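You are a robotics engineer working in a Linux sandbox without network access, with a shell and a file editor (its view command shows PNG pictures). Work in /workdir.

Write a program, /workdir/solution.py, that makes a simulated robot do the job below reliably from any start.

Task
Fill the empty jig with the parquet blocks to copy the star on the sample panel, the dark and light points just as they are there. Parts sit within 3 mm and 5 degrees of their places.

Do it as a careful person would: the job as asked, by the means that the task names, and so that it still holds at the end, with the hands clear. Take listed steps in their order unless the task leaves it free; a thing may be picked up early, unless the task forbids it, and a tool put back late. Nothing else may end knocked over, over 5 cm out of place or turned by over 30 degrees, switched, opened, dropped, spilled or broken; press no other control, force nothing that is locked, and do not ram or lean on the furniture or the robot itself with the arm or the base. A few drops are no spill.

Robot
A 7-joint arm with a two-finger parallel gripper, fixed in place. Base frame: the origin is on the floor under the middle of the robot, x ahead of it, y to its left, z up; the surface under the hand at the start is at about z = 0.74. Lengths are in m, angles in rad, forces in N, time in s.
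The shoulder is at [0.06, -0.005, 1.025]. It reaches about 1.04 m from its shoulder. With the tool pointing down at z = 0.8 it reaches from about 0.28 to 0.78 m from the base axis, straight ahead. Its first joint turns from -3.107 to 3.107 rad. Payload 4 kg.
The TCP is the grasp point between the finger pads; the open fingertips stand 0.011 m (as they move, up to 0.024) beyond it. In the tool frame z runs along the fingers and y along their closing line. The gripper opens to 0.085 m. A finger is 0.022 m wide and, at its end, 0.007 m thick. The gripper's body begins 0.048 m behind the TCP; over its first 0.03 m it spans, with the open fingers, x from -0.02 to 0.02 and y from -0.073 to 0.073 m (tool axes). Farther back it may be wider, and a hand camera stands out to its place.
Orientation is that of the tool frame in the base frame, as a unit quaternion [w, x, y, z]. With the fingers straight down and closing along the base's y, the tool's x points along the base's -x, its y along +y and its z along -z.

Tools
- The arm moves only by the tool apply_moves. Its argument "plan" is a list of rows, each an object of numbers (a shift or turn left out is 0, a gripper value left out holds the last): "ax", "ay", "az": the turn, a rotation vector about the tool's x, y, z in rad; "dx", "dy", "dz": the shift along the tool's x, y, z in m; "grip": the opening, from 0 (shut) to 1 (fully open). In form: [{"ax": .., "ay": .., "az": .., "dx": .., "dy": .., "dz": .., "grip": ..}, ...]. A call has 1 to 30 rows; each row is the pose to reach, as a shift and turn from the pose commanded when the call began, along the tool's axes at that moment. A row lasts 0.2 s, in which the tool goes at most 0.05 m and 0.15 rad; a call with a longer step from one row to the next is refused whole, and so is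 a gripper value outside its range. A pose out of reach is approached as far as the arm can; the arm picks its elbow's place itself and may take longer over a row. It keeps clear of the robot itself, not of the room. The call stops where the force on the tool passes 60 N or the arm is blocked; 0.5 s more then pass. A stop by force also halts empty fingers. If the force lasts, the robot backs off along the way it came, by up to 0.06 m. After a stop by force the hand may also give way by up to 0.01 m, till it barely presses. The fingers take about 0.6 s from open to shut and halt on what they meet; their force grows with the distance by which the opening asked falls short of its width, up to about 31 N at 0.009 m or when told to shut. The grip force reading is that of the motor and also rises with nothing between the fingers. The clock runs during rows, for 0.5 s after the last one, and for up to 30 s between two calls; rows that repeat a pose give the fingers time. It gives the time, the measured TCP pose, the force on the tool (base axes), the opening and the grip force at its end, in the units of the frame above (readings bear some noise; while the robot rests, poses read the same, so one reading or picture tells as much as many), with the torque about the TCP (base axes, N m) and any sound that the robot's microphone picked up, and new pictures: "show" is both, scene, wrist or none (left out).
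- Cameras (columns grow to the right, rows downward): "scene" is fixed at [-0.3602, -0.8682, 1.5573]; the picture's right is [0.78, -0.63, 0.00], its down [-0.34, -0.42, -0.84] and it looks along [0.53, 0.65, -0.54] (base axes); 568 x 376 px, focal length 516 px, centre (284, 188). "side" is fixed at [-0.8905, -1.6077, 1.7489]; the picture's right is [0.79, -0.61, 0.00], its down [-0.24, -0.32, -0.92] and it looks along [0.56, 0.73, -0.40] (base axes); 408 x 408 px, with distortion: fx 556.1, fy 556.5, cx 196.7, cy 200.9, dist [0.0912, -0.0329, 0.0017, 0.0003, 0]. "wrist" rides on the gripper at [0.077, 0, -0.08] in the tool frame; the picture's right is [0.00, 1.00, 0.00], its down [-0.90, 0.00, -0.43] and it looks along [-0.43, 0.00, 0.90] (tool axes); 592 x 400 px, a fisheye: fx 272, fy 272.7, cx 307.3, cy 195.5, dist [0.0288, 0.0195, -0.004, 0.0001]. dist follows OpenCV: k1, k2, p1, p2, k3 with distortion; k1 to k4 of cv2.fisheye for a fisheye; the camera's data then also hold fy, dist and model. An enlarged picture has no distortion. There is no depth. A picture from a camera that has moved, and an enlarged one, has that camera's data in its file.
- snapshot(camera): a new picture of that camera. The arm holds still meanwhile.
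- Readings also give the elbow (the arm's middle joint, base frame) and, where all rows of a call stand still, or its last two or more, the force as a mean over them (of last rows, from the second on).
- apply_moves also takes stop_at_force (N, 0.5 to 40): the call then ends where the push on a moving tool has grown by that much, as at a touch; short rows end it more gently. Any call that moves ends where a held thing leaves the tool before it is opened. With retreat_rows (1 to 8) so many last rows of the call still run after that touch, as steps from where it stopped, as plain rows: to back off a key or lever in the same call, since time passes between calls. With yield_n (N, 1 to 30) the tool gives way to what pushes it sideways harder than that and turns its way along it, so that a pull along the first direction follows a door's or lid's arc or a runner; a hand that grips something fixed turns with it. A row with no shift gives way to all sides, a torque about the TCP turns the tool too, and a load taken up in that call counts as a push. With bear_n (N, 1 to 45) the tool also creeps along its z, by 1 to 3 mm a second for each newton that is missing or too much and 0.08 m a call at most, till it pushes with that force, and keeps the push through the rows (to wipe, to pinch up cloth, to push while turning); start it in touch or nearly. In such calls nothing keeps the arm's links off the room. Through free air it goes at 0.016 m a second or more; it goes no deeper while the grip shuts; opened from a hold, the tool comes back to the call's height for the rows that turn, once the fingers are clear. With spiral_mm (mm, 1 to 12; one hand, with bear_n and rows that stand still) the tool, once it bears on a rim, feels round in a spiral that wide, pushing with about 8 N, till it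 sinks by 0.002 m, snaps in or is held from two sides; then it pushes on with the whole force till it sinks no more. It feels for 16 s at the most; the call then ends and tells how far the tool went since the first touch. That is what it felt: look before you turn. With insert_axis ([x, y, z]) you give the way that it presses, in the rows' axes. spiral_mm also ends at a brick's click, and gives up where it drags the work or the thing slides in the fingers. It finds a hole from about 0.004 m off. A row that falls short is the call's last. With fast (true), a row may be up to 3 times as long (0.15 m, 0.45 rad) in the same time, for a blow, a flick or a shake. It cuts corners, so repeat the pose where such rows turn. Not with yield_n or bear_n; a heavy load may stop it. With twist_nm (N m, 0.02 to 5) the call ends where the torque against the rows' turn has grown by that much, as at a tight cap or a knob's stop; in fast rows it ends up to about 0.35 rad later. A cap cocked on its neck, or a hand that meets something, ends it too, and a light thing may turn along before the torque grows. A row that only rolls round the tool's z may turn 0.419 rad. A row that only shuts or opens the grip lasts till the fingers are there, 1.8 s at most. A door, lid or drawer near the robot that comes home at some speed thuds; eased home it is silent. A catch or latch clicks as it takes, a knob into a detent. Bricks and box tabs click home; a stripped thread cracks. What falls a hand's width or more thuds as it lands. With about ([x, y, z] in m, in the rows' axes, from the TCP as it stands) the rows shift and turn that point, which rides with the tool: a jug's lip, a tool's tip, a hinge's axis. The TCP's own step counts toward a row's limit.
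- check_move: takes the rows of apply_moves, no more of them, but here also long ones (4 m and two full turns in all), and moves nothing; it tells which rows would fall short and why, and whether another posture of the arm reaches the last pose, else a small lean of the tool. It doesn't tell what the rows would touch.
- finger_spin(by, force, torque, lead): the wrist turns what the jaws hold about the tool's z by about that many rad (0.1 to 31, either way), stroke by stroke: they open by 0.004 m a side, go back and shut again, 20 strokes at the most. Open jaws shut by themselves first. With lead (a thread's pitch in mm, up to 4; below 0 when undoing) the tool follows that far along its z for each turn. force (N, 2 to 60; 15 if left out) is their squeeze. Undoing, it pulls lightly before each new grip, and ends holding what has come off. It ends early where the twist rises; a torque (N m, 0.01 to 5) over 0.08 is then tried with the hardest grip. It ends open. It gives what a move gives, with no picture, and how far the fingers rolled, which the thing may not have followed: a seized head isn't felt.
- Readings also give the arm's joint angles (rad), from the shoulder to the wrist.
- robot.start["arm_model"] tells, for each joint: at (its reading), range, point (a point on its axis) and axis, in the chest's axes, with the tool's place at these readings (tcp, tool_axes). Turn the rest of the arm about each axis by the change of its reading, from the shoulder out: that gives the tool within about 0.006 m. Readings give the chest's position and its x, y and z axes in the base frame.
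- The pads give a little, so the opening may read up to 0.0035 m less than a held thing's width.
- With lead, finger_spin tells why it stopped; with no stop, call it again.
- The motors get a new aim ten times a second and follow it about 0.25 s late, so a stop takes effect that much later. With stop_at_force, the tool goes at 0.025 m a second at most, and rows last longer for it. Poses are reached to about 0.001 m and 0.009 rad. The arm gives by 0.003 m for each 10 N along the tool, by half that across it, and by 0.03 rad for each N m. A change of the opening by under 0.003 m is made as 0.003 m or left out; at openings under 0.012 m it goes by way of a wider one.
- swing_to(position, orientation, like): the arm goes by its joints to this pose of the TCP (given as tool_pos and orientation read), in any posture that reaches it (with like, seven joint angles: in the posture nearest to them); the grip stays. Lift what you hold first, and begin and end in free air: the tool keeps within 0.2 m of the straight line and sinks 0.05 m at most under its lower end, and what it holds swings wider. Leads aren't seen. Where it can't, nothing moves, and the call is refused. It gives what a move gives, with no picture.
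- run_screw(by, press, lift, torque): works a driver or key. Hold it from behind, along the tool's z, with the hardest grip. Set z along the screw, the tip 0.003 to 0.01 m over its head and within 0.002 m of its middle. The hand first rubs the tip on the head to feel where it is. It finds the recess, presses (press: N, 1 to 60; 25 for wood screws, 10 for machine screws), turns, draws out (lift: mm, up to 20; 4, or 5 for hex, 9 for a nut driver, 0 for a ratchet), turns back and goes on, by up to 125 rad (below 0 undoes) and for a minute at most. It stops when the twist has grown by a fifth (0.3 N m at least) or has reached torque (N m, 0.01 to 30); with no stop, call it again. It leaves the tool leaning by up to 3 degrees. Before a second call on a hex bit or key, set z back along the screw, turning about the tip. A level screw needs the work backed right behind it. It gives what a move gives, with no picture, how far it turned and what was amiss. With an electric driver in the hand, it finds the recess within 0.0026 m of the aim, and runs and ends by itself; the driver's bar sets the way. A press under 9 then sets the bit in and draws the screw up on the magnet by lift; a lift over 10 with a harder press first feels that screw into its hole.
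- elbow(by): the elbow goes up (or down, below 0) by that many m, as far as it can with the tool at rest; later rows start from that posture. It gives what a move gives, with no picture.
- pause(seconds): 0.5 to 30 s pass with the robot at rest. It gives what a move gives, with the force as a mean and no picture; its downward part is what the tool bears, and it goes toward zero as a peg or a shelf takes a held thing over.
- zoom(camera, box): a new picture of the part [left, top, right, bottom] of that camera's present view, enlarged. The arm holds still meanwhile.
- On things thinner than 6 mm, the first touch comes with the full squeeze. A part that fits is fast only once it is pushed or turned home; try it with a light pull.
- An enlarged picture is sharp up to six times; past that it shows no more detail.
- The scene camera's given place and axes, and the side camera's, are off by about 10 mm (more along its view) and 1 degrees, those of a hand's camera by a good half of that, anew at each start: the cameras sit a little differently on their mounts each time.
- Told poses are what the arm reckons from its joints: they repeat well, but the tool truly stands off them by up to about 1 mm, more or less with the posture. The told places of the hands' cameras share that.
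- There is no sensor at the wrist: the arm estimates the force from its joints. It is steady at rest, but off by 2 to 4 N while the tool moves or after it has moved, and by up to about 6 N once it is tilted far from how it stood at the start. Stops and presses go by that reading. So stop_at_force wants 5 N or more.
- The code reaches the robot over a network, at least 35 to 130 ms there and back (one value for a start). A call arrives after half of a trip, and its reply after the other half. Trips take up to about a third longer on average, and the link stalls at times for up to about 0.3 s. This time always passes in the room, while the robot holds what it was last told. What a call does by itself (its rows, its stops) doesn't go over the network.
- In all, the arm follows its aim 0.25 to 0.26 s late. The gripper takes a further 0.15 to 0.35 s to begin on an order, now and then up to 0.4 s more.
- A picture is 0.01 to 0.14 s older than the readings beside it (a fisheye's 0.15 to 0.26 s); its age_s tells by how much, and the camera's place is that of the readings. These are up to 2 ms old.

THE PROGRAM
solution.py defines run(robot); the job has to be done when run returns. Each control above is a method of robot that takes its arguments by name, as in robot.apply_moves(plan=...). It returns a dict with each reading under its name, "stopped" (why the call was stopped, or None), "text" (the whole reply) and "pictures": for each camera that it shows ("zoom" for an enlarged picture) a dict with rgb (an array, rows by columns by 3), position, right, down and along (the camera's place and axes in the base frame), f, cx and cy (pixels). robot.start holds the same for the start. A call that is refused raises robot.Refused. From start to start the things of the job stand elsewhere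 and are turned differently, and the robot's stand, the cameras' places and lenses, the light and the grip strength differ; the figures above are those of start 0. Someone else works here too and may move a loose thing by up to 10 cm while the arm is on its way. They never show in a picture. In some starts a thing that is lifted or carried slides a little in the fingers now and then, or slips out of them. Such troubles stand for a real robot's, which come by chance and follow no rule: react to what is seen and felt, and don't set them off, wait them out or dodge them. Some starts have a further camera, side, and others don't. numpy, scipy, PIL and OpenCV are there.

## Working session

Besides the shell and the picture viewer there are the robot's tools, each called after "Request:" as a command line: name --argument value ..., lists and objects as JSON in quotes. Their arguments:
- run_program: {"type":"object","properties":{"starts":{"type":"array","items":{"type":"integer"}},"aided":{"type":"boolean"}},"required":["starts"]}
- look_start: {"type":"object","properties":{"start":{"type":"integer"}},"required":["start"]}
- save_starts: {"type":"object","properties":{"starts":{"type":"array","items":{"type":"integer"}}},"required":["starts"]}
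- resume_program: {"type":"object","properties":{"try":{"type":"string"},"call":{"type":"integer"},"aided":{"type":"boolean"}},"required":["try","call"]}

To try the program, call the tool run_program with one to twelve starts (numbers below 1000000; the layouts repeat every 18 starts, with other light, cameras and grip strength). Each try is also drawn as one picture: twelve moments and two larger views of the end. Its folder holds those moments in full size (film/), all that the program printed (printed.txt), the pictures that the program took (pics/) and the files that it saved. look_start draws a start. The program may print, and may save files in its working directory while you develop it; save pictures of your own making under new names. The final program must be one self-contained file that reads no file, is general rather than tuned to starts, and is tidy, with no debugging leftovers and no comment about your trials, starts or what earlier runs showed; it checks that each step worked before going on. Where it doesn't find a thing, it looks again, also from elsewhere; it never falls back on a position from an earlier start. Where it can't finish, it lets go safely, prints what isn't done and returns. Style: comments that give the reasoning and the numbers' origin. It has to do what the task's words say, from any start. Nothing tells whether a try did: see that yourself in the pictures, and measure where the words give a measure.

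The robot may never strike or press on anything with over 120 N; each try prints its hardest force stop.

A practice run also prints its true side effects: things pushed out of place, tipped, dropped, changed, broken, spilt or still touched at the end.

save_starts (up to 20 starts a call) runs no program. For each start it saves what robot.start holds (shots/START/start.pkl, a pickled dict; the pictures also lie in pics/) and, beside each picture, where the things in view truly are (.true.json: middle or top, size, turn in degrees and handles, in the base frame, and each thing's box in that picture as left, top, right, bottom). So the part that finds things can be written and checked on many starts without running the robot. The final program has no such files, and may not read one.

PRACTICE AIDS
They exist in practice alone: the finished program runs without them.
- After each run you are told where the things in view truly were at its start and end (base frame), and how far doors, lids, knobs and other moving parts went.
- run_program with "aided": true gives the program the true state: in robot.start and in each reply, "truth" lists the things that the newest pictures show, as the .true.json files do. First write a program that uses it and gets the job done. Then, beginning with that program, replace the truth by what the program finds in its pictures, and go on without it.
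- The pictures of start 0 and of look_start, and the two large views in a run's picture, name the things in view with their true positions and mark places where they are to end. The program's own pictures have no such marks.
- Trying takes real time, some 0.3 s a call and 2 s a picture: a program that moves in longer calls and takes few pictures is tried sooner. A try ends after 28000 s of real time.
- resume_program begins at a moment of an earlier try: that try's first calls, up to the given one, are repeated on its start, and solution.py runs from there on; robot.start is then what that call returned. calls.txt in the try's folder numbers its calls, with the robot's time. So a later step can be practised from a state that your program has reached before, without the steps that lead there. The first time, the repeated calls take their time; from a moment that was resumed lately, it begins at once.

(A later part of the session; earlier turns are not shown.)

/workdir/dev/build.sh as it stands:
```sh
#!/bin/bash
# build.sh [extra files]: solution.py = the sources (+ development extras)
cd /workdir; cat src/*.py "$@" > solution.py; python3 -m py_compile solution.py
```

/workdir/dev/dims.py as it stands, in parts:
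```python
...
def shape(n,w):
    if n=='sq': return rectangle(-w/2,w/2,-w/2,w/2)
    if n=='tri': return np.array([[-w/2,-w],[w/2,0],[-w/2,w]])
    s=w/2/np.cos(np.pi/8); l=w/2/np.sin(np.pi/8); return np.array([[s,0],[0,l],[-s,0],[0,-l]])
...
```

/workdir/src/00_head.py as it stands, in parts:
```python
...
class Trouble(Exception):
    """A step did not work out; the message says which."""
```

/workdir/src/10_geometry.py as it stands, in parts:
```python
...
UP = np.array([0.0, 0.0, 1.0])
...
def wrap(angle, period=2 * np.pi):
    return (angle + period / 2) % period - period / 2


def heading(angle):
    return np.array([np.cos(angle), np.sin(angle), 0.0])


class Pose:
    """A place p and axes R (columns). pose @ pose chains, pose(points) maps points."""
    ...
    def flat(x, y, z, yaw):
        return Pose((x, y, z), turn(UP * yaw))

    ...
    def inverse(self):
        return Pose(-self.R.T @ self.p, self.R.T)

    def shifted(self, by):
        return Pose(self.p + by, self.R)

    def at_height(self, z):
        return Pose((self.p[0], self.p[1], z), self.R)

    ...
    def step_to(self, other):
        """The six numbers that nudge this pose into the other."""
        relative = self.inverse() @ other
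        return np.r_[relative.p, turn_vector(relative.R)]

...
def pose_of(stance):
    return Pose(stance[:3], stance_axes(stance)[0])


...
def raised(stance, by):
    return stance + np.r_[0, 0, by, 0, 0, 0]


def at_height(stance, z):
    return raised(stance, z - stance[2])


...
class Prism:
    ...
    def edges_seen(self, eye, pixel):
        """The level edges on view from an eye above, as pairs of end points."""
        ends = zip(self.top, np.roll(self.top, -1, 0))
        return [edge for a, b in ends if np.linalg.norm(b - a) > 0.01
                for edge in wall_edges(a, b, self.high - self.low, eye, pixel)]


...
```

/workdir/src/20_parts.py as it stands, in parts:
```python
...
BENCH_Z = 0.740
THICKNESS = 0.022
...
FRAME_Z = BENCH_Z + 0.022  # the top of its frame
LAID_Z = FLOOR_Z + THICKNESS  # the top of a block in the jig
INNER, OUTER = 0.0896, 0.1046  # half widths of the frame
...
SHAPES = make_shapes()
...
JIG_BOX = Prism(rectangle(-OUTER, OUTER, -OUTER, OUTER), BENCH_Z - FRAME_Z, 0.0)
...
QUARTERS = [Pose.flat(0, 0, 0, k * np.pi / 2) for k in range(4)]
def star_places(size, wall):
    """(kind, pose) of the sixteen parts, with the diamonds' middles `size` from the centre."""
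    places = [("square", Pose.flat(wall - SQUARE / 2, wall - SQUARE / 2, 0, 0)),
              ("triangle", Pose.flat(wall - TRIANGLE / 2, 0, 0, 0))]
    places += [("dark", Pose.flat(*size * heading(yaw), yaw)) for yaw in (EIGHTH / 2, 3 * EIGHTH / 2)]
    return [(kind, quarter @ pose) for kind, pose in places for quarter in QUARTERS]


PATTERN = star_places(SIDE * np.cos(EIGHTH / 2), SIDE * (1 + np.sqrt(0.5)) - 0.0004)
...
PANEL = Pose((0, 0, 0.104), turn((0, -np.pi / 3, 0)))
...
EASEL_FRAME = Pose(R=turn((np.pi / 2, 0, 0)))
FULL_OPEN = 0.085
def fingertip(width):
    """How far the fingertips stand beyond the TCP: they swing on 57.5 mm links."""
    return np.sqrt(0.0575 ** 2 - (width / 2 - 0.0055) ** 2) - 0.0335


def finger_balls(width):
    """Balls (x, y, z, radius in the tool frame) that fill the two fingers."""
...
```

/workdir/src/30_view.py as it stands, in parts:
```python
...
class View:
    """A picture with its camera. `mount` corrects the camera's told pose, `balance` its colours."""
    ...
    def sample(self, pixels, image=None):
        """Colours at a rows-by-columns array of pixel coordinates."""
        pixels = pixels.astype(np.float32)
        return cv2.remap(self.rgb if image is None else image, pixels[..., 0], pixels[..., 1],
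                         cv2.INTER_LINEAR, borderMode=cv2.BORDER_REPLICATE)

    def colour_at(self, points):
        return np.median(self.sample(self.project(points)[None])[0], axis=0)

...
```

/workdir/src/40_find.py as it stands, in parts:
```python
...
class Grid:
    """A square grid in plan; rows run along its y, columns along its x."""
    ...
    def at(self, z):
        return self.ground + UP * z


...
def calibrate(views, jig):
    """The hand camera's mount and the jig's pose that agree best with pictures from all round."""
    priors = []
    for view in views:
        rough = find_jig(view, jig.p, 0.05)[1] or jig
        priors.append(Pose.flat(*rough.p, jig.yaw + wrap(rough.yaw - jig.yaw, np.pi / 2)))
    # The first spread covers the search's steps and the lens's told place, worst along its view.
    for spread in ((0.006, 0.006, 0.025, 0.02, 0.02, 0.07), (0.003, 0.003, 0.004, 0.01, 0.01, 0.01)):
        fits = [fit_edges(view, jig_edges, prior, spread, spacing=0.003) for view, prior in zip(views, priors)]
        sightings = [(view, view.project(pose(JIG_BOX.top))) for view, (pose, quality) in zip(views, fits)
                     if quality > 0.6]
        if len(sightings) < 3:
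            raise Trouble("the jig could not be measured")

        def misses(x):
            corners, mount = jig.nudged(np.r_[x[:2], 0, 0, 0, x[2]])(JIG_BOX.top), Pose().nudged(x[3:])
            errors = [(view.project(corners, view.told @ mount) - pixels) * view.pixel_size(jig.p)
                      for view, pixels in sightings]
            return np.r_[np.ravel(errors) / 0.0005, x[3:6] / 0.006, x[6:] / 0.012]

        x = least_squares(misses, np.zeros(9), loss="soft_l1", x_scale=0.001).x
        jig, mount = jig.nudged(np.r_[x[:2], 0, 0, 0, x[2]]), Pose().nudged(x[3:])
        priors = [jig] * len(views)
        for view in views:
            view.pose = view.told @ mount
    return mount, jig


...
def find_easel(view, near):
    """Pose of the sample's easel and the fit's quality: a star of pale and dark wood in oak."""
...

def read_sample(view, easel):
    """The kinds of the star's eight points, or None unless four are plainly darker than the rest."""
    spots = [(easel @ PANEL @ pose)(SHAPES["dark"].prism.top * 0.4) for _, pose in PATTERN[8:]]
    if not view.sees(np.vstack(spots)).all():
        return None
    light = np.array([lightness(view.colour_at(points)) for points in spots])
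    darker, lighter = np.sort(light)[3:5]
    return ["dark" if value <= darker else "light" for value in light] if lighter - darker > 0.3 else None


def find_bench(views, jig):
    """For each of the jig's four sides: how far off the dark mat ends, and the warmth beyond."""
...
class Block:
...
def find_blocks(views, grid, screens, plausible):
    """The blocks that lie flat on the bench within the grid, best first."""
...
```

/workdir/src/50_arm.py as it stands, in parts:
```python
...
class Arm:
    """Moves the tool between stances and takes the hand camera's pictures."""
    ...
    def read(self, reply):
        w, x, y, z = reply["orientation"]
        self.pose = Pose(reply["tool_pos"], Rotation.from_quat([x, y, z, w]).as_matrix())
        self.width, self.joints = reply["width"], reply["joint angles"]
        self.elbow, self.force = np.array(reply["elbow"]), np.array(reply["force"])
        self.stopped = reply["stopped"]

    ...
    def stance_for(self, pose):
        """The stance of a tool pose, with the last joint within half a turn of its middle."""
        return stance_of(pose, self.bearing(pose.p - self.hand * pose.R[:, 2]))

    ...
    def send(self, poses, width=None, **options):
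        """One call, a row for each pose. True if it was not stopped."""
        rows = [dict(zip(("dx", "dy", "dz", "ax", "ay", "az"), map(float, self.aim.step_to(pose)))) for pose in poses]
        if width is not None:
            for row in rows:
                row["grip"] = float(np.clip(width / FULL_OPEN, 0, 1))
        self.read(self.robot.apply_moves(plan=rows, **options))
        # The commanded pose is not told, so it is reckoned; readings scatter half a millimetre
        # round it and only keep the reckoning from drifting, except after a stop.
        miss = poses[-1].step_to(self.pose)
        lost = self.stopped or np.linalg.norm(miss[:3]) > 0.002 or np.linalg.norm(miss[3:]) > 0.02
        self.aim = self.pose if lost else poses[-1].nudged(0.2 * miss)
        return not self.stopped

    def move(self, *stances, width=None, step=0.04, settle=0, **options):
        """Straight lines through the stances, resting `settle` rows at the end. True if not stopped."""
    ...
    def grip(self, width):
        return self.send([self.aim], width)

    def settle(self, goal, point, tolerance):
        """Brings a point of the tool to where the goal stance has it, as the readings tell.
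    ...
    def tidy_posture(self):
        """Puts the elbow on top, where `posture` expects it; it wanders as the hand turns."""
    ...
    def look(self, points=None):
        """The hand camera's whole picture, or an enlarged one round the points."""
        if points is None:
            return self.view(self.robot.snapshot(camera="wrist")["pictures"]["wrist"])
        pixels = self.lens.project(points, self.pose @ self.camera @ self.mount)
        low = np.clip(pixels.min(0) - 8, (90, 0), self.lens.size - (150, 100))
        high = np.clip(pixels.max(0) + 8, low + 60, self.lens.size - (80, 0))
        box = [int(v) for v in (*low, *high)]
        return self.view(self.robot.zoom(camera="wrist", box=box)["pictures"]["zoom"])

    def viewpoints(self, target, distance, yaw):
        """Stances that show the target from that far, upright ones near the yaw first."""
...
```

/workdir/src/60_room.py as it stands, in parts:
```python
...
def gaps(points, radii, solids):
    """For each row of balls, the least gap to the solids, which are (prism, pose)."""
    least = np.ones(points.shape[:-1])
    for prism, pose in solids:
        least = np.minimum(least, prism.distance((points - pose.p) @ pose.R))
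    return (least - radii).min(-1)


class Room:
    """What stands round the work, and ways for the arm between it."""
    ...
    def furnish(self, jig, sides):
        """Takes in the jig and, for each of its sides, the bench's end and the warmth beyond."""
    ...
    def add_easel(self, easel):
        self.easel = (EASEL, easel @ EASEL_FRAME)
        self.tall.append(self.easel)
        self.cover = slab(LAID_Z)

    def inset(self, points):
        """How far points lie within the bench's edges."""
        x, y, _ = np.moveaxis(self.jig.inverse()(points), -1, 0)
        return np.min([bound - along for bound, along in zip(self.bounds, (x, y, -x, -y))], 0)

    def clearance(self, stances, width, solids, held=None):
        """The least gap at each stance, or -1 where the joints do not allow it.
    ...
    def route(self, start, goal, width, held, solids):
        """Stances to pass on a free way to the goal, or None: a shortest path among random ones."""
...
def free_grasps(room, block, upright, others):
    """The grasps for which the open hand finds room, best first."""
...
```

```bash
cd /workdir && cat > src/70_job.py <<'EOF'
# ---------------------------------------------------------------- the job

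# The parts leave 1.2 mm between them if the outer ones lie 0.3 mm from the frame and the
# diamonds' middles 48.9 mm from the centre; no part is then over 1.3 mm from its place.
LAYOUT = star_places(0.04886, INNER - 0.0003)
TOUCH = 6.0  # N: the least push that the force reading tells from its own errors


def fit_block(view, block, axes, spread, screens=()):
    """Fits a block to a picture, with the spread given along other axes than its own."""
    frame = Pose(block.pose.p, axes)
    inner = frame.inverse() @ block.pose

    def edges_of(eye, pixel):
        return [(inner(a), inner(b)) for a, b in block.shape.prism.edges_seen(inner.inverse()(eye), pixel)]

    frame, quality = fit_edges(view, edges_of, frame, spread, screens)
    return Block(block.kind, frame @ inner), quality


class Slot:
    """A place in the jig. Poses are in the jig's frame; `laid` is the block's, once it is in."""

    def __init__(self, kind, place, aim):
        self.kind, self.laid = kind, None
        self.place, self.aim = (pose.at_height(LAID_Z - FRAME_Z) for pose in (place, aim))
        self.shape, self.is_point = SHAPES[kind], kind in ("dark", "light")

    def error(self):
        """How far the block lies from its place: metres in plan, metres up, radians."""
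        offset = self.laid.p - self.place.p
        return np.hypot(*offset[:2]), offset[2], abs(wrap(self.laid.yaw - self.place.yaw, self.shape.period))


class Job:
    def __init__(self, robot):
        self.robot, self.arm = robot, Arm(robot)
        self.room = Room(self.arm)
        self.slots, self.loose = [], []
        self.held = None  # the block in the hand, with its pose in the tool's frame
        self.misses = []  # stances of grasps that went wrong

    # ------------------------------------------------------------ moving and looking

    def laid_blocks(self, jig=None):
        return [Block(slot.kind, (jig or self.room.jig) @ slot.laid) for slot in self.slots if slot.laid]

    def go(self, goal, width=None):
        """Travels to the goal; the fingers narrow on the way, and widen only there."""
        arm = self.arm
        arm.tidy_posture()
        narrow = width if width and width < arm.width else None
        way = self.room.route(arm.stance, goal, narrow or arm.width, self.held, [])
        if way is None:
            raise Trouble("no free way for the hand")
        if not arm.move(*way, width=narrow, settle=2):
            raise Trouble(f"a move was stopped: {arm.stopped}")
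        if width and not narrow:
            arm.grip(width)

    def look_at(self, target, distance, yaw, points=None):
        """A picture of the target from a free stance as near the yaw as can be."""
        stances = self.arm.viewpoints(target, distance, yaw)
        free = self.room.clearance(stances, FULL_OPEN, [self.room.cover]) > 2 * TRAVEL_GAP
        if not free.any():
            raise Trouble("no stance from which to look")
        self.go(stances[free][0], FULL_OPEN)
        return self.arm.look(points)

    # ------------------------------------------------------------ the survey

    def find_jig(self):
        """The jig's rough pose, from the first pictures or else from looks to either side."""
        arm, pictures = self.arm, self.robot.start["pictures"]
        views = [arm.view(pictures["wrist"]), View(pictures["scene"])]
        found = [find_jig(view, arm.pose.p, 0.5) for view in views]
        for angle in (0.0, 0.5, -0.5, 1.0):
            if max(score for score, _ in found) > 0.15:
                break
            target = (arm.shoulder + 0.45 * heading(angle)) * (1, 1, 0) + UP * BENCH_Z
            found.append(find_jig(self.look_at(target, 0.42, angle), target, 0.4))
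        score, jig = max(found, key=lambda match: match[0])
        if score < 0.1:
            raise Trouble("the jig was not found")
        return jig

    def survey(self):
        """Measures the camera, the jig, the bench and the easel, and reads the sample."""
        arm, room = self.arm, self.room
        jig = self.find_jig()
        bearing = arm.bearing(jig.p)
        yaws = sorted(bearing + wrap(jig.yaw + k * np.pi / 2 - bearing) for k in range(4))
        views = [self.look_at(jig.p, 0.38, yaw) for yaw in (yaws if arm.joints[6] < 0 else yaws[::-1])]
        arm.mount, jig = calibrate(views, jig)
        floor = np.mean([view.colour_at(jig(JIG_BOX.top * 0.5 - UP * 0.01)) for view in views], 0)
        arm.balance = floor.mean() / floor  # the jig's floor is a neutral grey
        views = [arm.view(view.picture) for view in views]

        easel, points = self.read_sample(views, jig)
        # The star is copied as one sees it who faces the sample: its top is the jig's far side.
        jig = min((jig @ quarter for quarter in QUARTERS), key=lambda pose: abs(wrap(pose.yaw - easel.yaw)))
        room.furnish(jig, find_bench(views, jig))
        room.add_easel(easel)
        kinds = [kind for kind, _ in PATTERN[:8]] + points
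        self.slots = [Slot(kind, place, aim) for kind, (_, place), (_, aim) in zip(kinds, PATTERN, LAYOUT)]
        self.search(views)

    def read_sample(self, views, jig):
        """The easel's pose and its star's points, read in an enlarged picture."""
        arm = self.arm
        for angle in (None, 0.0, -0.8, 0.8):
            if angle is not None:
                yaw = arm.bearing(jig.p) + angle
                views = [self.look_at(jig.p + 0.12 * heading(yaw), 0.42, yaw + np.pi / 2)]
            easel, quality = max((find_easel(view, jig.p) for view in views), key=lambda fit: fit[1])
            if quality < 0.85:
                continue
            star = easel @ PANEL
            # From over the jig, the star is in plain view beside the fingers.
            for yaw in sorted(easel.yaw + np.array([1, -1]) * np.pi / 2, key=lambda yaw: abs(wrap(yaw - arm.stance[3]))):
                view = self.look_at((jig.p + easel.p) / 2, 0.41, yaw)
                panel, quality = fit_edges(view, star_edges, star, (0.006, 0.006, 0.006, 0.04, 0.02, 0.04), spacing=0.003)
                points = read_points(view, panel)
                if quality > 0.85 and points:
                    return easel, points
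        raise Trouble("the sample could not be read")

    def search(self, views=(), turn_by=0.0):
        """Lists the loose blocks afresh, from pictures of the bench on either side of the jig."""
        jig, views = self.room.jig, list(views)
        for side in (1, -1) if jig.inverse()(self.arm.pose.p)[1] > 0 else (-1, 1):
            for x, yaw in ((-0.04, side * np.pi / 2), (0.14, -side * np.pi / 2)):
                views.append(self.look_at(jig((x, side * 0.29, 0)), 0.33, jig.yaw + yaw + turn_by))
        self.loose = self.detect(views, Grid(jig.p, 0.6, 0.0025, jig.yaw))

    def detect(self, views, grid):
        room = self.room

        def plausible(block):
            middle = block.pose.p - UP * THICKNESS / 2
            return (room.inset(middle) > -0.03 and gaps(middle[None], 0, [room.easel, (JIG_BOX, room.jig)]) > 0.008)

        return find_blocks(views, grid, [room.easel], plausible)

    def look_around(self, point):
        """Brings the list of loose blocks up to date round a point; gives those seen now."""
        found = self.detect([self.arm.look()], Grid(point, 0.16, 0.002))
        self.loose = found + [block for block in self.loose if np.linalg.norm(block.pose.p - point) > 0.02
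                              and all(np.linalg.norm(block.pose.p - other.pose.p) > 0.032 for other in found)]
        return found

    # ------------------------------------------------------------ taking a block

    def placings(self, slot, in_hand):
        """The turns of the slot's aim in which the hand can lay a block so held, best first."""
        options = []
        for angle in np.arange(0, 6, slot.shape.period):
            stance = self.arm.stance_for(self.room.jig @ slot.aim @ Pose.flat(0, 0, 0, angle) @ in_hand.inverse())
            if self.room.clearance([stance, raised(stance, 0.04)], FULL_OPEN, []).min() > TRAVEL_GAP:
                # From outside, the camera has the nearest batten of the frame right below it.
                options.append((-heading(stance[3]) @ self.room.jig.R @ slot.aim.p, angle))
        return [angle for _, angle in sorted(options)]

    def best_grasp(self, block, slots, upright):
        """A free grasp that has not failed before and, if it is upright, a slot that it suits."""
        slots = sorted((slot for slot in slots if slot.kind == block.kind),
                       key=lambda slot: np.linalg.norm(self.room.jig(slot.aim.p) - block.pose.p))
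        for grasp in free_grasps(self.room, block, upright, self.loose + self.laid_blocks()):
            if any(np.abs((grasp.stance - miss) * (1, 1, 1, 0.1, 0.1, 0.1)).max() < 0.01 for miss in self.misses):
                continue
            in_hand = pose_of(grasp.stance).inverse() @ block.pose
            slot = next((slot for slot in slots if self.placings(slot, in_hand)), None) if upright else None
            if slot or not upright:
                return block, grasp, slot
        return None

    def choose(self, slots):
        """The next block, grasp and slot: one to lay, else one to fetch, else one that is in the way."""
        wanted = [block for block in self.loose if any(slot.kind == block.kind for slot in slots)]
        wanted.sort(key=lambda block: np.linalg.norm(block.pose.p - self.arm.pose.p))
        crowding = [other for block in wanted for other in self.loose
                    if 0 < np.linalg.norm(other.pose.p - block.pose.p) < 0.11]
        for blocks, upright in ((wanted, True), (wanted, False), (crowding, False)):
            for block in blocks:
                choice = self.best_grasp(block, slots, upright)
                if choice:
                    return choice
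        return None

    def approach(self, slots):
        """Brings the open hand over a block that a picture from there has just confirmed."""
        for _ in range(8):
            choice = self.choose(slots)
            if not choice:
                return None
            block, grasp, _ = choice
            self.go(raised(grasp.stance, LIFT), grasp.opening)
            for seen in self.look_around(block.pose.p):
                if seen.kind == block.kind and np.linalg.norm(seen.pose.p - block.pose.p) < 0.02:
                    choice = grasp.upright and self.best_grasp(seen, slots, True) or self.best_grasp(seen, slots, False)
                    if choice:
                        way = raised(choice[1].stance, LIFT) - self.arm.stance
                        if np.linalg.norm(way[:3]) < 0.03 and np.linalg.norm(way[3:]) < 0.45:
                            return choice
        raise Trouble("no block stayed in reach")

    def take(self, block, grasp):
        arm = self.arm
        self.go(raised(grasp.stance, LIFT), grasp.opening if abs(grasp.opening - arm.width) > 0.003 else None)
        near = raised(grasp.stance, 0.026)
        arm.move(near, settle=1)
        arm.settle(near, (0, 0, fingertip(grasp.width)), 0.0008)
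        reached = arm.move(grasp.stance, step=0.005, settle=1, stop_at_force=TOUCH + 2 * (not grasp.upright))
        if reached:
            arm.grip(max(0.0, grasp.width - 0.012))
        if not reached or not -0.005 < arm.width - grasp.width < (0.003 if grasp.upright else 0.016):
            self.misses.append(grasp.stance)
            raise Trouble(f"the fingers did not close on the {block.kind} block")
        self.loose.remove(block)
        self.held = Block(block.kind, arm.pose.inverse() @ block.pose)
        if not arm.move(raised(grasp.stance, LIFT), step=0.02):
            raise Trouble(f"lifting was stopped: {arm.stopped}")

    def release(self):
        """Opens just enough and rises clear."""
        arm = self.arm
        arm.send([arm.aim] * 3, arm.width + 0.009)
        self.held = None
        arm.move(raised(arm.stance, 0.045), step=0.02)

    def park(self):
        """Sets the held block down on a free spot where the upright hand can take it."""
        arm, room, held = self.arm, self.room, self.held
        spots = Grid(room.jig.p, 0.45, 0.02, room.jig.yaw).at(BENCH_Z + 0.011).reshape(-1, 3)
        things = [block.solid for block in self.loose] + [(JIG_BOX, room.jig)]
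        space = np.minimum(gaps(spots[:, None], 0, things), gaps(spots[:, None] + UP * [[0], [0.1]], 0.06, room.tall))
        space = np.minimum(space, room.inset(spots))
        radius = np.linalg.norm((spots - arm.shoulder)[:, :2], axis=1)
        cost = np.linalg.norm(spots - arm.pose.p, axis=1) + 8 * (0.075 - space).clip(0)
        cost[(space < 0.052) | (radius < 0.32) | (radius > 0.66)] = np.inf
        yaw_now = (arm.pose @ held.pose).yaw
        for spot in spots[np.argsort(cost)[:np.isfinite(cost).sum()]]:
            for angle in sorted(np.arange(-7, 8) * 0.4, key=abs):
                block = Block(held.kind, Pose.flat(*spot[:2], BENCH_Z + THICKNESS + 0.001, yaw_now + angle))
                stance = arm.stance_for(block.pose @ held.pose.inverse())
                if (room.clearance(stance, arm.width + 0.012, things)[0] > 0.005
                        and room.clearance(raised(stance, LIFT), arm.width, [room.cover], held)[0] > 0.008):
                    self.go(raised(stance, LIFT))
                    arm.move(raised(stance, 0.018))
                    arm.move(stance, step=0.005, settle=1, stop_at_force=TOUCH + 2)
                    self.release()
                    self.loose.append(block)
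                    return
        raise Trouble("no free spot on the bench")

    # ------------------------------------------------------------ laying it

    def measure_held(self, screens=()):
        """Measures anew how the block sits in the hand. False if it cannot be made out."""
        block = Block(self.held.kind, self.arm.pose @ self.held.pose)
        view = self.arm.look(block.corners)
        block = Block(block.kind, view.tool @ self.held.pose)
        # Between the pads it can slide and pitch, but hardly move otherwise.
        for slide, pitch, enough in ((0.003, 0.05, 0.85), (0.012, 0.35, 0.7)):
            seen, quality = fit_block(view, block, view.tool.R, (slide, 0.0025, slide, 0.03, pitch, 0.04), screens)
            if quality > enough:
                self.held = Block(block.kind, view.tool.inverse() @ seen.pose)
                return True
        return False

    def measure_jig(self, view):
        """The jig as a picture has it. This takes out the error of the arm's readings at that stance."""
        blocks = self.laid_blocks() + self.loose + ([Block(self.held.kind, view.tool @ self.held.pose)] if self.held else [])
        screens = [(block.shape.prism, block.pose) for block in blocks if np.linalg.norm(block.pose.p - self.room.jig.p) < 0.2]
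        jig, quality = fit_edges(view, jig_edges, self.room.jig, (0.003, 0.003, 0.002, 0.005, 0.005, 0.012), screens, 0.002)
        if quality < 0.5:
            raise Trouble("the jig's frame could not be made out")
        return jig

    def middle_of_hole(self, slot):
        """The pose that keeps a diamond farthest from its neighbours as they truly lie."""
        others = [(other.shape.prism, other.laid or other.aim) for other in self.slots if other is not slot]
        top = slot.shape.prism.top - UP * THICKNESS / 2
        rim = np.vstack([np.linspace(a, b, 6)[1:-1:3] for a, b in zip(top, np.roll(top, -1, 0)) if np.linalg.norm(b - a) > 0.01])

        def pinches(x):
            gap = gaps((slot.aim @ Pose.flat(x[0], x[1], 0, x[2]))(rim)[:, None], 0, others)
            return np.r_[(0.002 - gap).clip(0), 0.3 * x * (1, 1, 0.03)] * 1e3

        x = least_squares(pinches, np.zeros(3), x_scale=(1e-3, 1e-3, 0.03)).x
        return slot.aim @ Pose.flat(x[0], x[1], 0, x[2])

    def resting_stance(self, place):
        """The stance that holds the block just over its place, with the fingers clear above the others."""
        stance = self.arm.stance_for(place @ self.held.pose.inverse())
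        balls = finger_balls(self.arm.width)
        lowest = (pose_of(stance)(balls[:, :3])[:, 2] - balls[:, 3]).min()
        level = place.p[2] - (0 if self.held.kind in ("dark", "light") else LAID_Z - FRAME_Z)
        return raised(stance, max(0.001, level + 0.0012 - lowest))

    def lay(self, slot):
        """Lays the held block in the slot. False, with the block still held, if it sits badly."""
        arm = self.arm
        aim = self.middle_of_hole(slot) if slot.is_point else slot.aim
        angles = self.placings(slot, self.held.pose)
        if not angles:
            return False
        aim = aim @ Pose.flat(0, 0, 0, angles[0])
        # The outer parts come in 1.5 mm wide of the frame and are then slid up to it.
        entry = aim if slot.is_point else aim.shifted(-0.0015 * np.sign(aim.p.round(3)) * (1, 1, 0))
        middle = self.held.pose((0, 0, -THICKNESS / 2))
        for _ in range(3):
            self.go(arm.stance_for((self.room.jig @ entry).shifted(UP * (THICKNESS + 0.013)) @ self.held.pose.inverse()))
            jig = self.measure_jig(arm.look())
            if not self.measure_held() or self.held.pose.tilt > 0.12:
                return False
            down = self.resting_stance(jig @ entry)
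            if (pose_of(down) @ self.held.pose).p[2] - (jig @ entry).p[2] > 0.012:
                return False
            over = arm.stance_for((jig @ entry).shifted(UP * (THICKNESS + 0.0025)) @ self.held.pose.inverse())
            if not arm.move(over, step=0.01, settle=1):
                raise Trouble(f"a move was stopped: {arm.stopped}")
            arm.settle(over, middle, 0.0003)
            drift = arm.stance - over
            if arm.move(down + drift * (1, 1, 0, 1, 0, 0), step=0.004, settle=1, stop_at_force=TOUCH):
                break
            if not arm.move(raised(arm.stance, 0.03), step=0.01) or arm.width < 0.03:
                raise Trouble("the block was lost over the jig")
        else:
            return False
        arm.settle(self.resting_stance(jig @ aim), middle, 0.00025)
        slot.laid = (jig.inverse() @ arm.pose @ self.held.pose).at_height(slot.aim.p[2])
        self.release()
        return True

    def inspect(self):
        """Measures all laid blocks in an enlarged picture from above the jig."""
        arm, jig = self.arm, self.room.jig
        yaw = jig.yaw + np.pi / 2 * round((arm.stance[3] - jig.yaw) / (np.pi / 2))
        view = self.look_at(jig.p, 0.27, yaw, jig(JIG_BOX.top * 1.05))
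        jig = self.measure_jig(view)
        for slot in self.slots:
            if slot.laid:
                screens = [(other.shape.prism, jig @ other.laid) for other in self.slots if other.laid and other is not slot]
                prior = jig @ Pose.flat(*slot.laid.p[:2], slot.aim.p[2], slot.laid.yaw)
                pose, slot.quality = fit_edges(view, slot.shape.prism.edges_seen, prior, (0.002, 0.002, 0, 0, 0, 0.04), screens)
                slot.laid = jig.inverse() @ pose

    # ------------------------------------------------------------ the whole

    def fill(self):
        """Lays the outer parts, which the frame steadies, and then the points between them."""
        searches = 0
        for _ in range(60):
            empty = [slot for slot in self.slots if not slot.laid]
            if not empty:
                return
            slots = [slot for slot in empty if not slot.is_point] or empty
            choice = self.approach(slots)
            if not choice:
                searches += 1
                if searches > 3:
                    raise Trouble("no further block was found that the hand can take")
                self.search(turn_by=0.7 * searches)
                continue
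            block, grasp, slot = choice
            self.take(block, grasp)
            if slot and self.lay(slot):
                self.inspect()
            else:
                self.park()


def run(robot):
    job = Job(robot)
    job.survey()
    job.fill()
EOF
python3 - <<'EOF'
s=open('/workdir/src/40_find.py').read()
s=s.replace("def read_sample(view, easel):","def read_points(view, panel):").replace("(easel @ PANEL @ pose)(SHAPES","(panel @ pose)(SHAPES")
open('/workdir/src/40_find.py','w').write(s)
EOF
cat > dev/x_trace.py <<'EOF'


# ---- development trace
import time as _time, pickle as _pickle, traceback as _tb, builtins as _b
np.set_printoptions(precision=2, suppress=True, linewidth=200)
_log = open('trace.txt', 'w'); _calls = [0]; _pics = []; _J = []
def _p(*a): print(f'[{_calls[0]}|p{len(_pics)}]', *a, file=_log, flush=True)
def _mm(pose, ref=None):
    if ref is not None: pose = ref.inverse() @ pose
    return f'{pose.p*1e3} y{np.degrees(pose.yaw):.2f} t{np.degrees(pose.tilt):.2f}'
class _Robot:
    def __init__(s, r): s._r = r; s.start = r.start
    def __getattr__(s, n):
        f = getattr(s._r, n)
        if not callable(f) or n == 'Refused': return f
        def g(**k):
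            rep = f(**k); _calls[0] += 1
            if n in ('snapshot', 'zoom'): _pics.append(list(rep['pictures'].values())[0])
            elif n != 'apply_moves': _p(n, k, np.array(rep.get('joint angles', [])))
            if rep.get('stopped'): _p('STOPPED', rep['stopped'], 'at', np.array(rep['tool_pos'])*1e3, 'F', rep['force'], 'w', rep['width'])
            if 'sound' in rep['text'].lower() or 'heard' in rep['text'].lower(): _p('SOUND', [l for l in rep['text'].split('\n') if 'sound' in l.lower() or 'heard' in l.lower()])
            return rep
        return g
def _wrap(cls, name, before=None, after=None):
    f = getattr(cls, name, None)
    if f is None: return
    def g(self, *a, **k):
        if before: _p(name, '>', before(self, *a, **k))
        try: r = f(self, *a, **k)
        except Trouble as e:
            _p(name, 'TROUBLE', e); raise
        if after: _p(name, '<', after(self, r, *a, **k))
        return r
    setattr(cls, name, g)
_q = [0]
_fe = fit_edges
def fit_edges(*a, **k):
    r = _fe(*a, **k); _q[0] = round(r[1], 2); return r
def _bl(j, b): return f"{b.kind}@{j.room.jig.inverse()(b.pose.p)[:2]*1e3}{getattr(b,'score','')}"
_wrap(Job, 'survey', after=lambda j, r: f"jig {_mm(j.room.jig)} mount {Pose().step_to(j.arm.mount)*1e3} easel {_mm(j.room.easel[1]@EASEL_FRAME.inverse(), j.room.jig)} {[s.kind[0] for s in j.slots[8:]]} {np.array(j.room.bounds)}")
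_wrap(Job, 'search', after=lambda j, r, *a, **k: f"{len(j.loose)} {sorted(b.kind[0] for b in j.loose)} worst {[_bl(j,b) for b in j.loose[-2:]]}")
_wrap(Job, 'look_around', after=lambda j, r, p: f"{[(_bl(j,b), round(1e3*np.linalg.norm(b.pose.p-p),1)) for b in r if np.linalg.norm(b.pose.p-p)<0.03]} +{len(r)} n={len(j.loose)}")
_wrap(Job, 'take', before=lambda j, b, g: f"{_bl(j,b)} c{g.cost:.2f} up{g.upright} st{g.stance} open{g.opening*1e3:.0f}", after=lambda j, r, b, g: f"w{j.arm.width*1e3:.1f} held {_mm(j.held.pose)}")
_wrap(Job, 'park', after=lambda j, r: _bl(j, j.loose[-1]))
_wrap(Job, 'measure_held', after=lambda j, r, *a: f"{r} q{_q[0]} {_mm(j.held.pose)} w{j.arm.width*1e3:.1f}")
_wrap(Job, 'measure_jig', after=lambda j, r, v: f"q{_q[0]} {j.room.jig.step_to(r)*1e3}")
_wrap(Job, 'lay', before=lambda j, s: f"slot {j.slots.index(s)} {s.kind}", after=lambda j, r, s: f"{r} " + (f"{(s.laid.p-s.aim.p)*1e3} {np.degrees(wrap(s.laid.yaw-s.aim.yaw,s.shape.period)):.2f}" if s.laid else ''))
_wrap(Job, 'inspect', after=lambda j, r, *a: ' '.join(f"{i}:({(s.laid.p-s.aim.p)[0]*1e3:.1f},{(s.laid.p-s.aim.p)[1]*1e3:.1f},{np.degrees(wrap(s.laid.yaw-s.aim.yaw,s.shape.period)):.1f},q{getattr(s,'quality',0):.1f})" for i, s in enumerate(j.slots) if s.laid))
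_wrap(Job, 'go')
_wrap(Arm, 'settle', after=lambda a, r, g, p, t: f"{r} miss {(pose_of(g)(p)-a.pose(p))*1e3} F{a.force}")
_init = Job.__init__
def _ji(self, r): _init(self, r); _J.append(self)
Job.__init__ = _ji
_run = run
def run(robot):
    t = _time.time()
    try: _run(_Robot(robot))
    except Exception:
        _p(_tb.format_exc()); print(_tb.format_exc()[-700:])
    j = _J[0]
    _pickle.dump(dict(pics=_pics, mount=(j.arm.mount.p, j.arm.mount.R), balance=j.arm.balance, jig=j.room.jig and (j.room.jig.p, j.room.jig.R), start=robot.start,
                      slots=[(s.kind, s.laid and (s.laid.p, s.laid.R)) for s in j.slots]), open('state.pkl', 'wb'))
    print('laid', sum(bool(s.laid) for s in j.slots), 'calls', _calls[0], 'pics', len(_pics), 'secs', round(_time.time() - t))
EOF
dev/build.sh dev/x_trace.py
```

```text
(no output)
```

Request:
run_program --starts '[0]'

```text
start 0: the program ran to its end; ended at 360 s after 265 calls; force stops 0; side effects: none; picture: runs/009_start0/film.png
truly, at the start (base frame, m): walnut diamond middle [0.446, 0.192, 0.751], turned 77.0 degrees; maple diamond middle [0.449, -0.183, 0.751], turned -165.0 degrees; walnut diamond middle [0.413, -0.415, 0.751], turned -118.0 degrees; maple diamond middle [0.326, 0.269, 0.751], turned -74.0 degrees; walnut diamond middle [0.306, -0.013, 0.751], turned -153.0 degrees; maple diamond middle [0.336, -0.217, 0.751], turned -96.0 degrees; walnut diamond middle [0.302, -0.412, 0.751], turned 7.0 degrees; maple diamond middle [0.455, 0.367, 0.751], turned 92.0 degrees; oak triangle middle [0.559, 0.138, 0.751], turned 43.0 degrees; oak triangle middle [0.632, -0.158, 0.751], turned 169.0 degrees; oak triangle middle [0.68, 0.203, 0.751], turned -126.0 degrees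; oak triangle middle [0.517, -0.342, 0.751], turned -179.0 degrees; oak square middle [0.694, 0.317, 0.751], turned -23.0 degrees; oak square middle [0.549, -0.157, 0.751], turned 41.0 degrees; oak square middle [0.593, 0.352, 0.751], turned -149.0 degrees; oak square middle [0.727, -0.18, 0.751], turned 142.0 degrees
truly, at the end (base frame, m): walnut diamond middle [0.446, 0.192, 0.751], turned 77.0 degrees; maple diamond middle [0.449, -0.183, 0.751], turned -165.0 degrees; walnut diamond middle [0.413, -0.415, 0.751], turned -118.0 degrees; maple diamond middle [0.326, 0.269, 0.751], turned -74.0 degrees; walnut diamond middle [0.306, -0.013, 0.751], turned -153.0 degrees; maple diamond middle [0.336, -0.217, 0.751], turned -96.0 degrees; walnut diamond middle [0.302, -0.412, 0.751], turned 7.0 degrees; maple diamond middle [0.455, 0.367, 0.751], turned 92.0 degrees; oak triangle middle [0.464, -0.06, 0.763], turned -90.0 degrees; oak triangle middle [0.464, 0.081, 0.763], turned 90.0 degrees; oak triangle middle [0.392, 0.011, 0.763], turned -180.0 degrees; oak triangle middle [0.534, 0.009, 0.763], turned 0.0 degrees; oak square middle [0.653, 0.304, 0.751], turned -31.0 degrees; oak square middle [0.526, -0.052, 0.763], turned 90.0 degrees; oak square middle [0.4, 0.073, 0.763], turned 0.0 degrees; oak square middle [0.526, 0.073, 0.763], turned 180.0 degrees
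~~~^^^^^^
  File "solution.py", line 1436, in g
    try: r = f(self, *a, **k)
             ~^^^^^^^^^^^^^^^
  File "solution.py", line 1343, in lay
    self.go(arm.stance_for((self.room.jig @ entry).shifted(UP * (THICKNESS + 0.013)) @ self.held.pose.inverse()))
    ~~~~~~~^^^^^^^^^^^^^^^^^^^^^^^^^^^^^^^^^^^^^^^^^^^^^^^^^^^^^^^^^^^^^^^^^^^^^^^^^^^^^^^^^^^^^^^^^^^^^^^^^^^^^^
  File "solution.py", line 1436, in g
    try: r = f(self, *a, **k)
             ~^^^^^^^^^^^^^^^
  File "solution.py", line 1087, in go
    raise Trouble(f"a move was stopped: {arm.stopped}")
<run_path>.Trouble: a move was stopped: stopped in row 1: the held thing left the tool; the commanded pose is now the measured one

laid 7 calls 265 pics 44 secs 569
```

```bash
cd /workdir && cut -c1-230 runs/009_start0/trace.txt | head -130; wc -l solution.py
```

```text
[20|p9] search < 16 ['d', 'd', 'd', 'd', 'l', 'l', 'l', 'l', 's', 's', 's', 's', 't', 't', 't', 't'] worst ['dark@[-22.48 183.77](0.74, 0.87)', 'triangle@[ 95.81 129.62](0.78, 0.69)']
[20|p9] survey < jig [463.59   9.73 762.  ] y-0.93 t0.00 mount [ 6.73  1.73  1.76 -7.27  5.58  0.69] easel [240.41  26.12 -22.  ] y-4.64 t0.00 ['d', 'd', 'd', 'd', 'l', 'l', 'l', 'l'] [0.49 0.43 0.22 0.52]
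[22|p10] look_around < [('triangle@[  59.56 -350.69](0.97, 1.0)', np.float64(1.9))] +1 n=16
[22|p10] take > triangle@[  59.56 -350.69](0.97, 1.0) c0.00 upTrue st[ 0.52 -0.34  0.78  1.58  0.   -0.  ] open52
[24|p10] settle < True miss [-0.48 -0.05  0.08] F[-0.5  2.1 -0.5]
[27|p10] take < w35.6 held [ 0.12 -0.39 15.8 ] y-90.08 t0.16
[27|p10] lay > slot 4 triangle
[30|p11] measure_jig < q0.95 [-1.44  1.09  1.27  1.25  0.46  1.03]
[31|p12] measure_held < True q0.8 [-0.89  1.3  14.41] y-88.37 t0.92 w35.6
[38|p12] settle < True miss [ 0.22 -0.34 -0.24] F[-0.7  0.8  0.3]
[46|p12] settle < True miss [0.72 0.06 0.26] F[-6.1  0.5  1.3]
[48|p12] lay < True [-0.65 -0.08  0.  ] 0.05
[49|p12] elbow {'by': 0.3} [ 0.3   0.66  0.43  1.71 -0.33  0.84 -1.29]
[52|p13] measure_jig < q0.88 [-1.27 -0.27  0.85  2.16 -1.05  0.82]
[52|p13] inspect < 4:(-0.0,-0.5,-0.1,q1.0)
[54|p14] look_around < [('square@[  87.69 -165.95](0.94, 0.97)', np.float64(3.2))] +2 n=15
[54|p14] take > square@[  87.69 -165.95](0.94, 0.97) c0.00 upTrue st[ 0.55 -0.16  0.78 -0.88  0.   -0.  ] open67
[56|p14] settle < True miss [-0.1   0.02  0.07] F[-0.8  2.   0.5]
[59|p14] take < w51.6 held [-0.14  0.42 14.2 ] y-90.00 t0.16
[59|p14] lay > slot 3 square
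[61|p15] measure_jig < q0.95 [-0.57  1.46  1.3   4.27  2.13  1.01]
[62|p16] measure_held < False q0.52 [-0.14  0.42 14.2 ] y-90.00 t0.16 w51.6
[62|p16] lay < False 
[67|p16] park < square@[  80. -180.]
[70|p17] look_around < [('square@[  80.12 -179.42](1.0, 1.0)', np.float64(1.2))] +2 n=15
[70|p17] take > square@[  80.12 -179.42](1.0, 1.0) c0.00 upTrue st[ 0.54 -0.17  0.78 -1.6   0.   -0.  ] open67
[72|p17] settle < True miss [ 0.54  0.14 -0.33] F[-1.1  1.8 -0.5]
[75|p17] take < w51.6 held [ 0.05 -0.43 13.7 ] y-90.06 t0.16
[75|p17] lay > slot 3 square
[77|p18] measure_jig < q0.97 [-0.44  0.67  1.54  2.66  1.1   0.39]
[78|p19] measure_held < True q0.9 [ 0.1   1.22 12.18] y-89.72 t0.40 w51.6
[80|p19] settle < True miss [ 0.03 -0.22 -0.22] F[-0.6  0.9  0.7]
[85|p19] settle < True miss [ 0.25 -0.09 -0.12] F[-3.8  1.6 -0.1]
[87|p19] lay < True [-0.19  0.08  0.  ] -0.06
[90|p20] measure_jig < q0.92 [-0.39 -0.97  0.19  3.3  -0.4   0.86]
[90|p20] inspect < 3:(0.0,1.5,-0.1,q1.0) 4:(0.2,0.1,-0.1,q1.0)
[92|p21] look_around < [('triangle@[ 171.64 -165.93](0.91, 1.0)', np.float64(0.7))] +2 n=14
[92|p21] take > triangle@[ 171.64 -165.93](0.91, 1.0) c0.00 upTrue st[ 0.63 -0.16  0.78  1.37  0.   -0.  ] open52
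[94|p21] settle < True miss [-0.18  0.3  -0.42] F[-1.5  1.8  0.3]
[97|p21] take < w35.6 held [-0.15 -0.15 16.1 ] y-89.88 t0.16
[97|p21] lay > slot 5 triangle
[99|p22] measure_jig < q0.85 [-2.67 -0.84  1.24  0.26  0.22 -8.3 ]
[100|p23] measure_held < True q0.9 [-1.39  1.42 15.49] y-88.85 t0.41 w35.6
[108|p23] settle < True miss [ 0.76 -0.1  -0.14] F[-0.6  2.3  0.9]
[116|p23] settle < True miss [-0.34  0.99 -0.14] F[-0.6 -8.4  0.8]
[118|p23] lay < True [ 0.36 -0.8   0.  ] 0.13
[121|p24] measure_jig < q0.93 [-0.62 -0.89  0.52  2.89  0.69  0.89]
[121|p24] inspect < 3:(-0.1,1.5,-0.1,q1.0) 4:(0.1,-0.1,0.2,q1.0) 5:(1.1,-0.1,-0.2,q1.0)
[123|p25] look_around < [('triangle@[213.87 196.8 ](0.87, 0.99)', np.float64(2.4))] +3 n=13
[123|p25] take > triangle@[213.87 196.8 ](0.87, 0.99) c0.00 upTrue st[ 0.68  0.2   0.78  2.5   0.   -0.  ] open52
[126|p25] settle < True miss [ 0.21 -0.41 -0.02] F[-0.3  2.1 -0.4]
[129|p25] take < w35.6 held [-0.   -0.49 16.1 ] y-90.06 t0.11
[129|p25] lay > slot 6 triangle
[131|p26] measure_jig < q0.92 [ 0.82 -0.96  1.33 -0.6  -1.89  1.98]
[132|p27] measure_held < True q0.9 [-0.37  1.24 14.43] y-88.92 t0.36 w35.6
[137|p27] settle < True miss [0.29 0.28 0.23] F[-0.8  2.  -0.3]
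[144|p27] settle < True miss [ 0.29  0.2  -0.07] F[0.1 1.3 0.7]
[146|p27] lay < True [-0.28 -0.22  0.  ] 0.06
[149|p28] measure_jig < q1.0 [ 0.5  -0.29  0.85  0.03  1.36  0.93]
[149|p28] inspect < 3:(-0.2,1.6,-0.3,q1.0) 4:(-0.0,-0.4,-0.1,q1.0) 5:(0.4,0.1,-0.2,q1.0) 6:(0.0,1.0,0.1,q1.0)
[151|p29] look_around < [('square@[ 266.33 -186.36](0.92, 1.0)', np.float64(1.8))] +1 n=12
[154|p30] look_around < [('square@[ 265.   -186.04](0.96, 1.0)', np.float64(1.4))] +1 n=12
[154|p30] take > square@[ 265.   -186.04](0.96, 1.0) c0.00 upTrue st[ 0.73 -0.18  0.78 -0.68  0.   -0.  ] open67
[156|p30] settle < True miss [0.35 0.05 0.17] F[-0.4  1.8 -0.4]
[159|p30] take < w51.6 held [-0.02  0.22 13.5 ] y-89.69 t0.11
[159|p30] lay > slot 0 square
[161|p31] measure_jig < q0.93 [-2.19 -0.25  1.18 -1.36  0.79 -0.62]
[162|p32] measure_held < True q0.86 [ 0.    1.1  12.01] y-89.18 t0.51 w51.6
[170|p32] settle < True miss [-0.37 -0.25 -0.56] F[-1.2  2.2 -1.2]
[178|p32] settle < True miss [0.45 0.52 0.14] F[-4.5 -2.1  0.9]
[180|p32] lay < True [-0.39 -0.45  0.  ] -0.08
[183|p33] measure_jig < q0.94 [-0.74 -1.03  0.37  2.64  0.91  0.96]
[183|p33] inspect < 0:(0.1,-0.0,0.1,q1.0) 3:(0.0,1.5,-0.1,q1.0) 4:(0.2,0.2,-0.1,q1.0) 5:(1.1,-0.1,-0.1,q1.0) 6:(0.4,0.8,0.3,q1.0)
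[185|p34] look_around < [('square@[123.63 343.76](0.96, 0.99)', np.float64(1.4))] +3 n=11
[185|p34] take > square@[123.63 343.76](0.96, 0.99) c0.00 upTrue st[ 0.59  0.35  0.78 -1.04  0.   -0.  ] open67
[187|p34] settle < True miss [-0.45  0.   -0.33] F[-0.4  1.6 -0.8]
[190|p34] take < w51.2 held [ 0.61  0.48 13.9 ] y-89.94 t0.11
[190|p34] lay > slot 1 square
[192|p35] measure_jig < q0.93 [-0.21 -1.36  1.33  1.72 -1.55 -0.91]
[193|p36] measure_held < True q0.91 [ 0.74  1.06 12.48] y-89.14 t0.46 w51.2
[194|p36] settle < True miss [-0.16  0.04  0.41] F[-0.1  1.9  0.1]
[201|p36] settle < True miss [ 0.14  0.41 -0.09] F[ 1.  -2.2  0.2]
[203|p36] lay < True [-0.16 -0.34  0.  ] -0.05
[206|p37] measure_jig < q0.98 [ 0.65 -0.3   0.41 -0.78  1.3   0.84]
[206|p37] inspect < 0:(0.0,0.2,-0.1,q1.0) 1:(-0.0,0.1,0.2,q1.0) 3:(-0.2,1.6,-0.3,q1.0) 4:(0.0,-0.3,-0.1,q1.0) 5:(0.4,0.2,-0.1,q1.0) 6:(-0.1,1.1,0.1,q1.0)
[208|p38] look_around < [('triangle@[ 93.49 129.6 ](0.74, 0.89)', np.float64(2.2))] +2 n=10
[208|p38] take > triangle@[ 93.49 129.6 ](0.74, 0.89) c0.43 upFalse st[ 0.57  0.13  0.77  1.51  0.   -0.  ] open66
[210|p38] settle < True miss [ 0.42 -0.57  0.48] F[-0.9  1.8 -0.2]
[213|p38] take < w49.6 held [  8.98 -12.22  11.77] y44.90 t0.11
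[218|p38] park < triangle@[ 80. 240.]
[220|p39] look_around < [('triangle@[ 80.55 240.95](0.94, 1.0)', np.float64(1.5))] +3 n=10
[220|p39] take > triangle@[ 80.55 240.95](0.94, 1.0) c0.00 upTrue st[ 0.55  0.25  0.78  2.29  0.   -0.  ] open52
[221|p39] elbow {'by': 0.3} [ 0.45  0.78 -0.04  1.43  0.04  0.93  1.8 ]
[223|p39] settle < True miss [-0.09  0.4   0.18] F[-0.7  1.6  0.1]
[226|p39] take < w35.6 held [-0.04  0.52 15.  ] y90.06 t0.11
[226|p39] lay > slot 7 triangle
[228|p40] measure_jig < q0.92 [ 0.28  0.1   1.62  0.76 -0.02  1.37]
[229|p41] measure_held < True q1.0 [-0.25  1.   13.77] y90.10 t1.14 w35.6
[231|p41] settle < True miss [ 0.12 -0.17  0.02] F[-0.3  2.  -0.9]
[237|p41] settle < True miss [-0.2  -0.17 -0.18] F[-0.1  3.1  0.7]
[239|p41] lay < True [0.23 0.17 0.  ] -0.05
[242|p42] measure_jig < q0.94 [-0.35 -0.98  0.3   1.33  0.66  0.8 ]
[242|p42] inspect < 0:(0.0,-0.0,0.1,q1.0) 1:(0.2,-0.1,-0.0,q1.0) 3:(-0.1,1.4,-0.2,q1.0) 4:(0.1,-0.0,0.1,q1.0) 5:(1.1,-0.1,-0.1,q1.0) 6:(0.3,0.7,0.2,q1.0) 7:(1.4,1.3,-0.1,q1.0)
[244|p43] look_around < [('square@[224.81 310.33](0.93, 0.97)', np.float64(10.9))] +1 n=9
[244|p43] take > square@[224.81 310.33](0.93, 0.97) c0.15 upFalse st[ 0.69  0.32  0.77 -0.43 -0.06 -0.14] open67
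[246|p43] settle < True miss [ 0.19 -0.35 -0.35] F[-0.7  2.3 -0.1]
[249|p43] take < w51.6 held [ 0.52  0.24 11.4 ] y-89.77 t8.46
[254|p43] park < square@[180. 280.]
[255|p43] elbow {'by': 0.3} [ 0.63  0.96  0.26  1.09 -0.11  1.02 -0.86]
[258|p44] look_around < [('square@[180.52 279.94](0.94, 1.0)', np.float64(1.1))] +1 n=9
[258|p44] take > square@[180.52 279.94](0.94, 1.0) c0.00 upTrue st[ 0.65  0.29  0.78 -0.44  0.   -0.  ] open67
[261|p44] settle < True miss [-0.45  0.16 -0.03] F[ 0.3  1.2 -0.3]
[264|p44] take < w42.0 held [-0.44  0.06 13.4 ] y-90.02 t0.26
[264|p44] lay > slot 2 square
[265|p44] STOPPED stopped in row 1: the held thing left the tool; the commanded pose is now the measured one at [647.5 285.4 825.9] F [-1.9, 2.6, 0.5] w 0.0392
[265|p44] go TROUBLE a move was stopped: stopped in row 1: the held thing left the tool; the commanded pose is now the measured one
[265|p44] lay TROUBLE a move was stopped: stopped in row 1: the held thing left the tool; the commanded pose is now the measured one
[265|p44] Traceback (most recent call last):
  File "solution.py", line 1464, in run
    try: _run(_Robot(robot))
         ~~~~^^^^^^^^^^^^^^^
  File "solution.py", line 1407, in run
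    job.fill()
    ~~~~~~~~^^
  File "solution.py", line 1398, in fill
    if slot and self.lay(slot):
                ~~~~~~~~^^^^^^
  File "solution.py", line 1436, in g
    try: r = f(self, *a, **k)
             ~^^^^^^^^^^^^^^^
1470 solution.py
```

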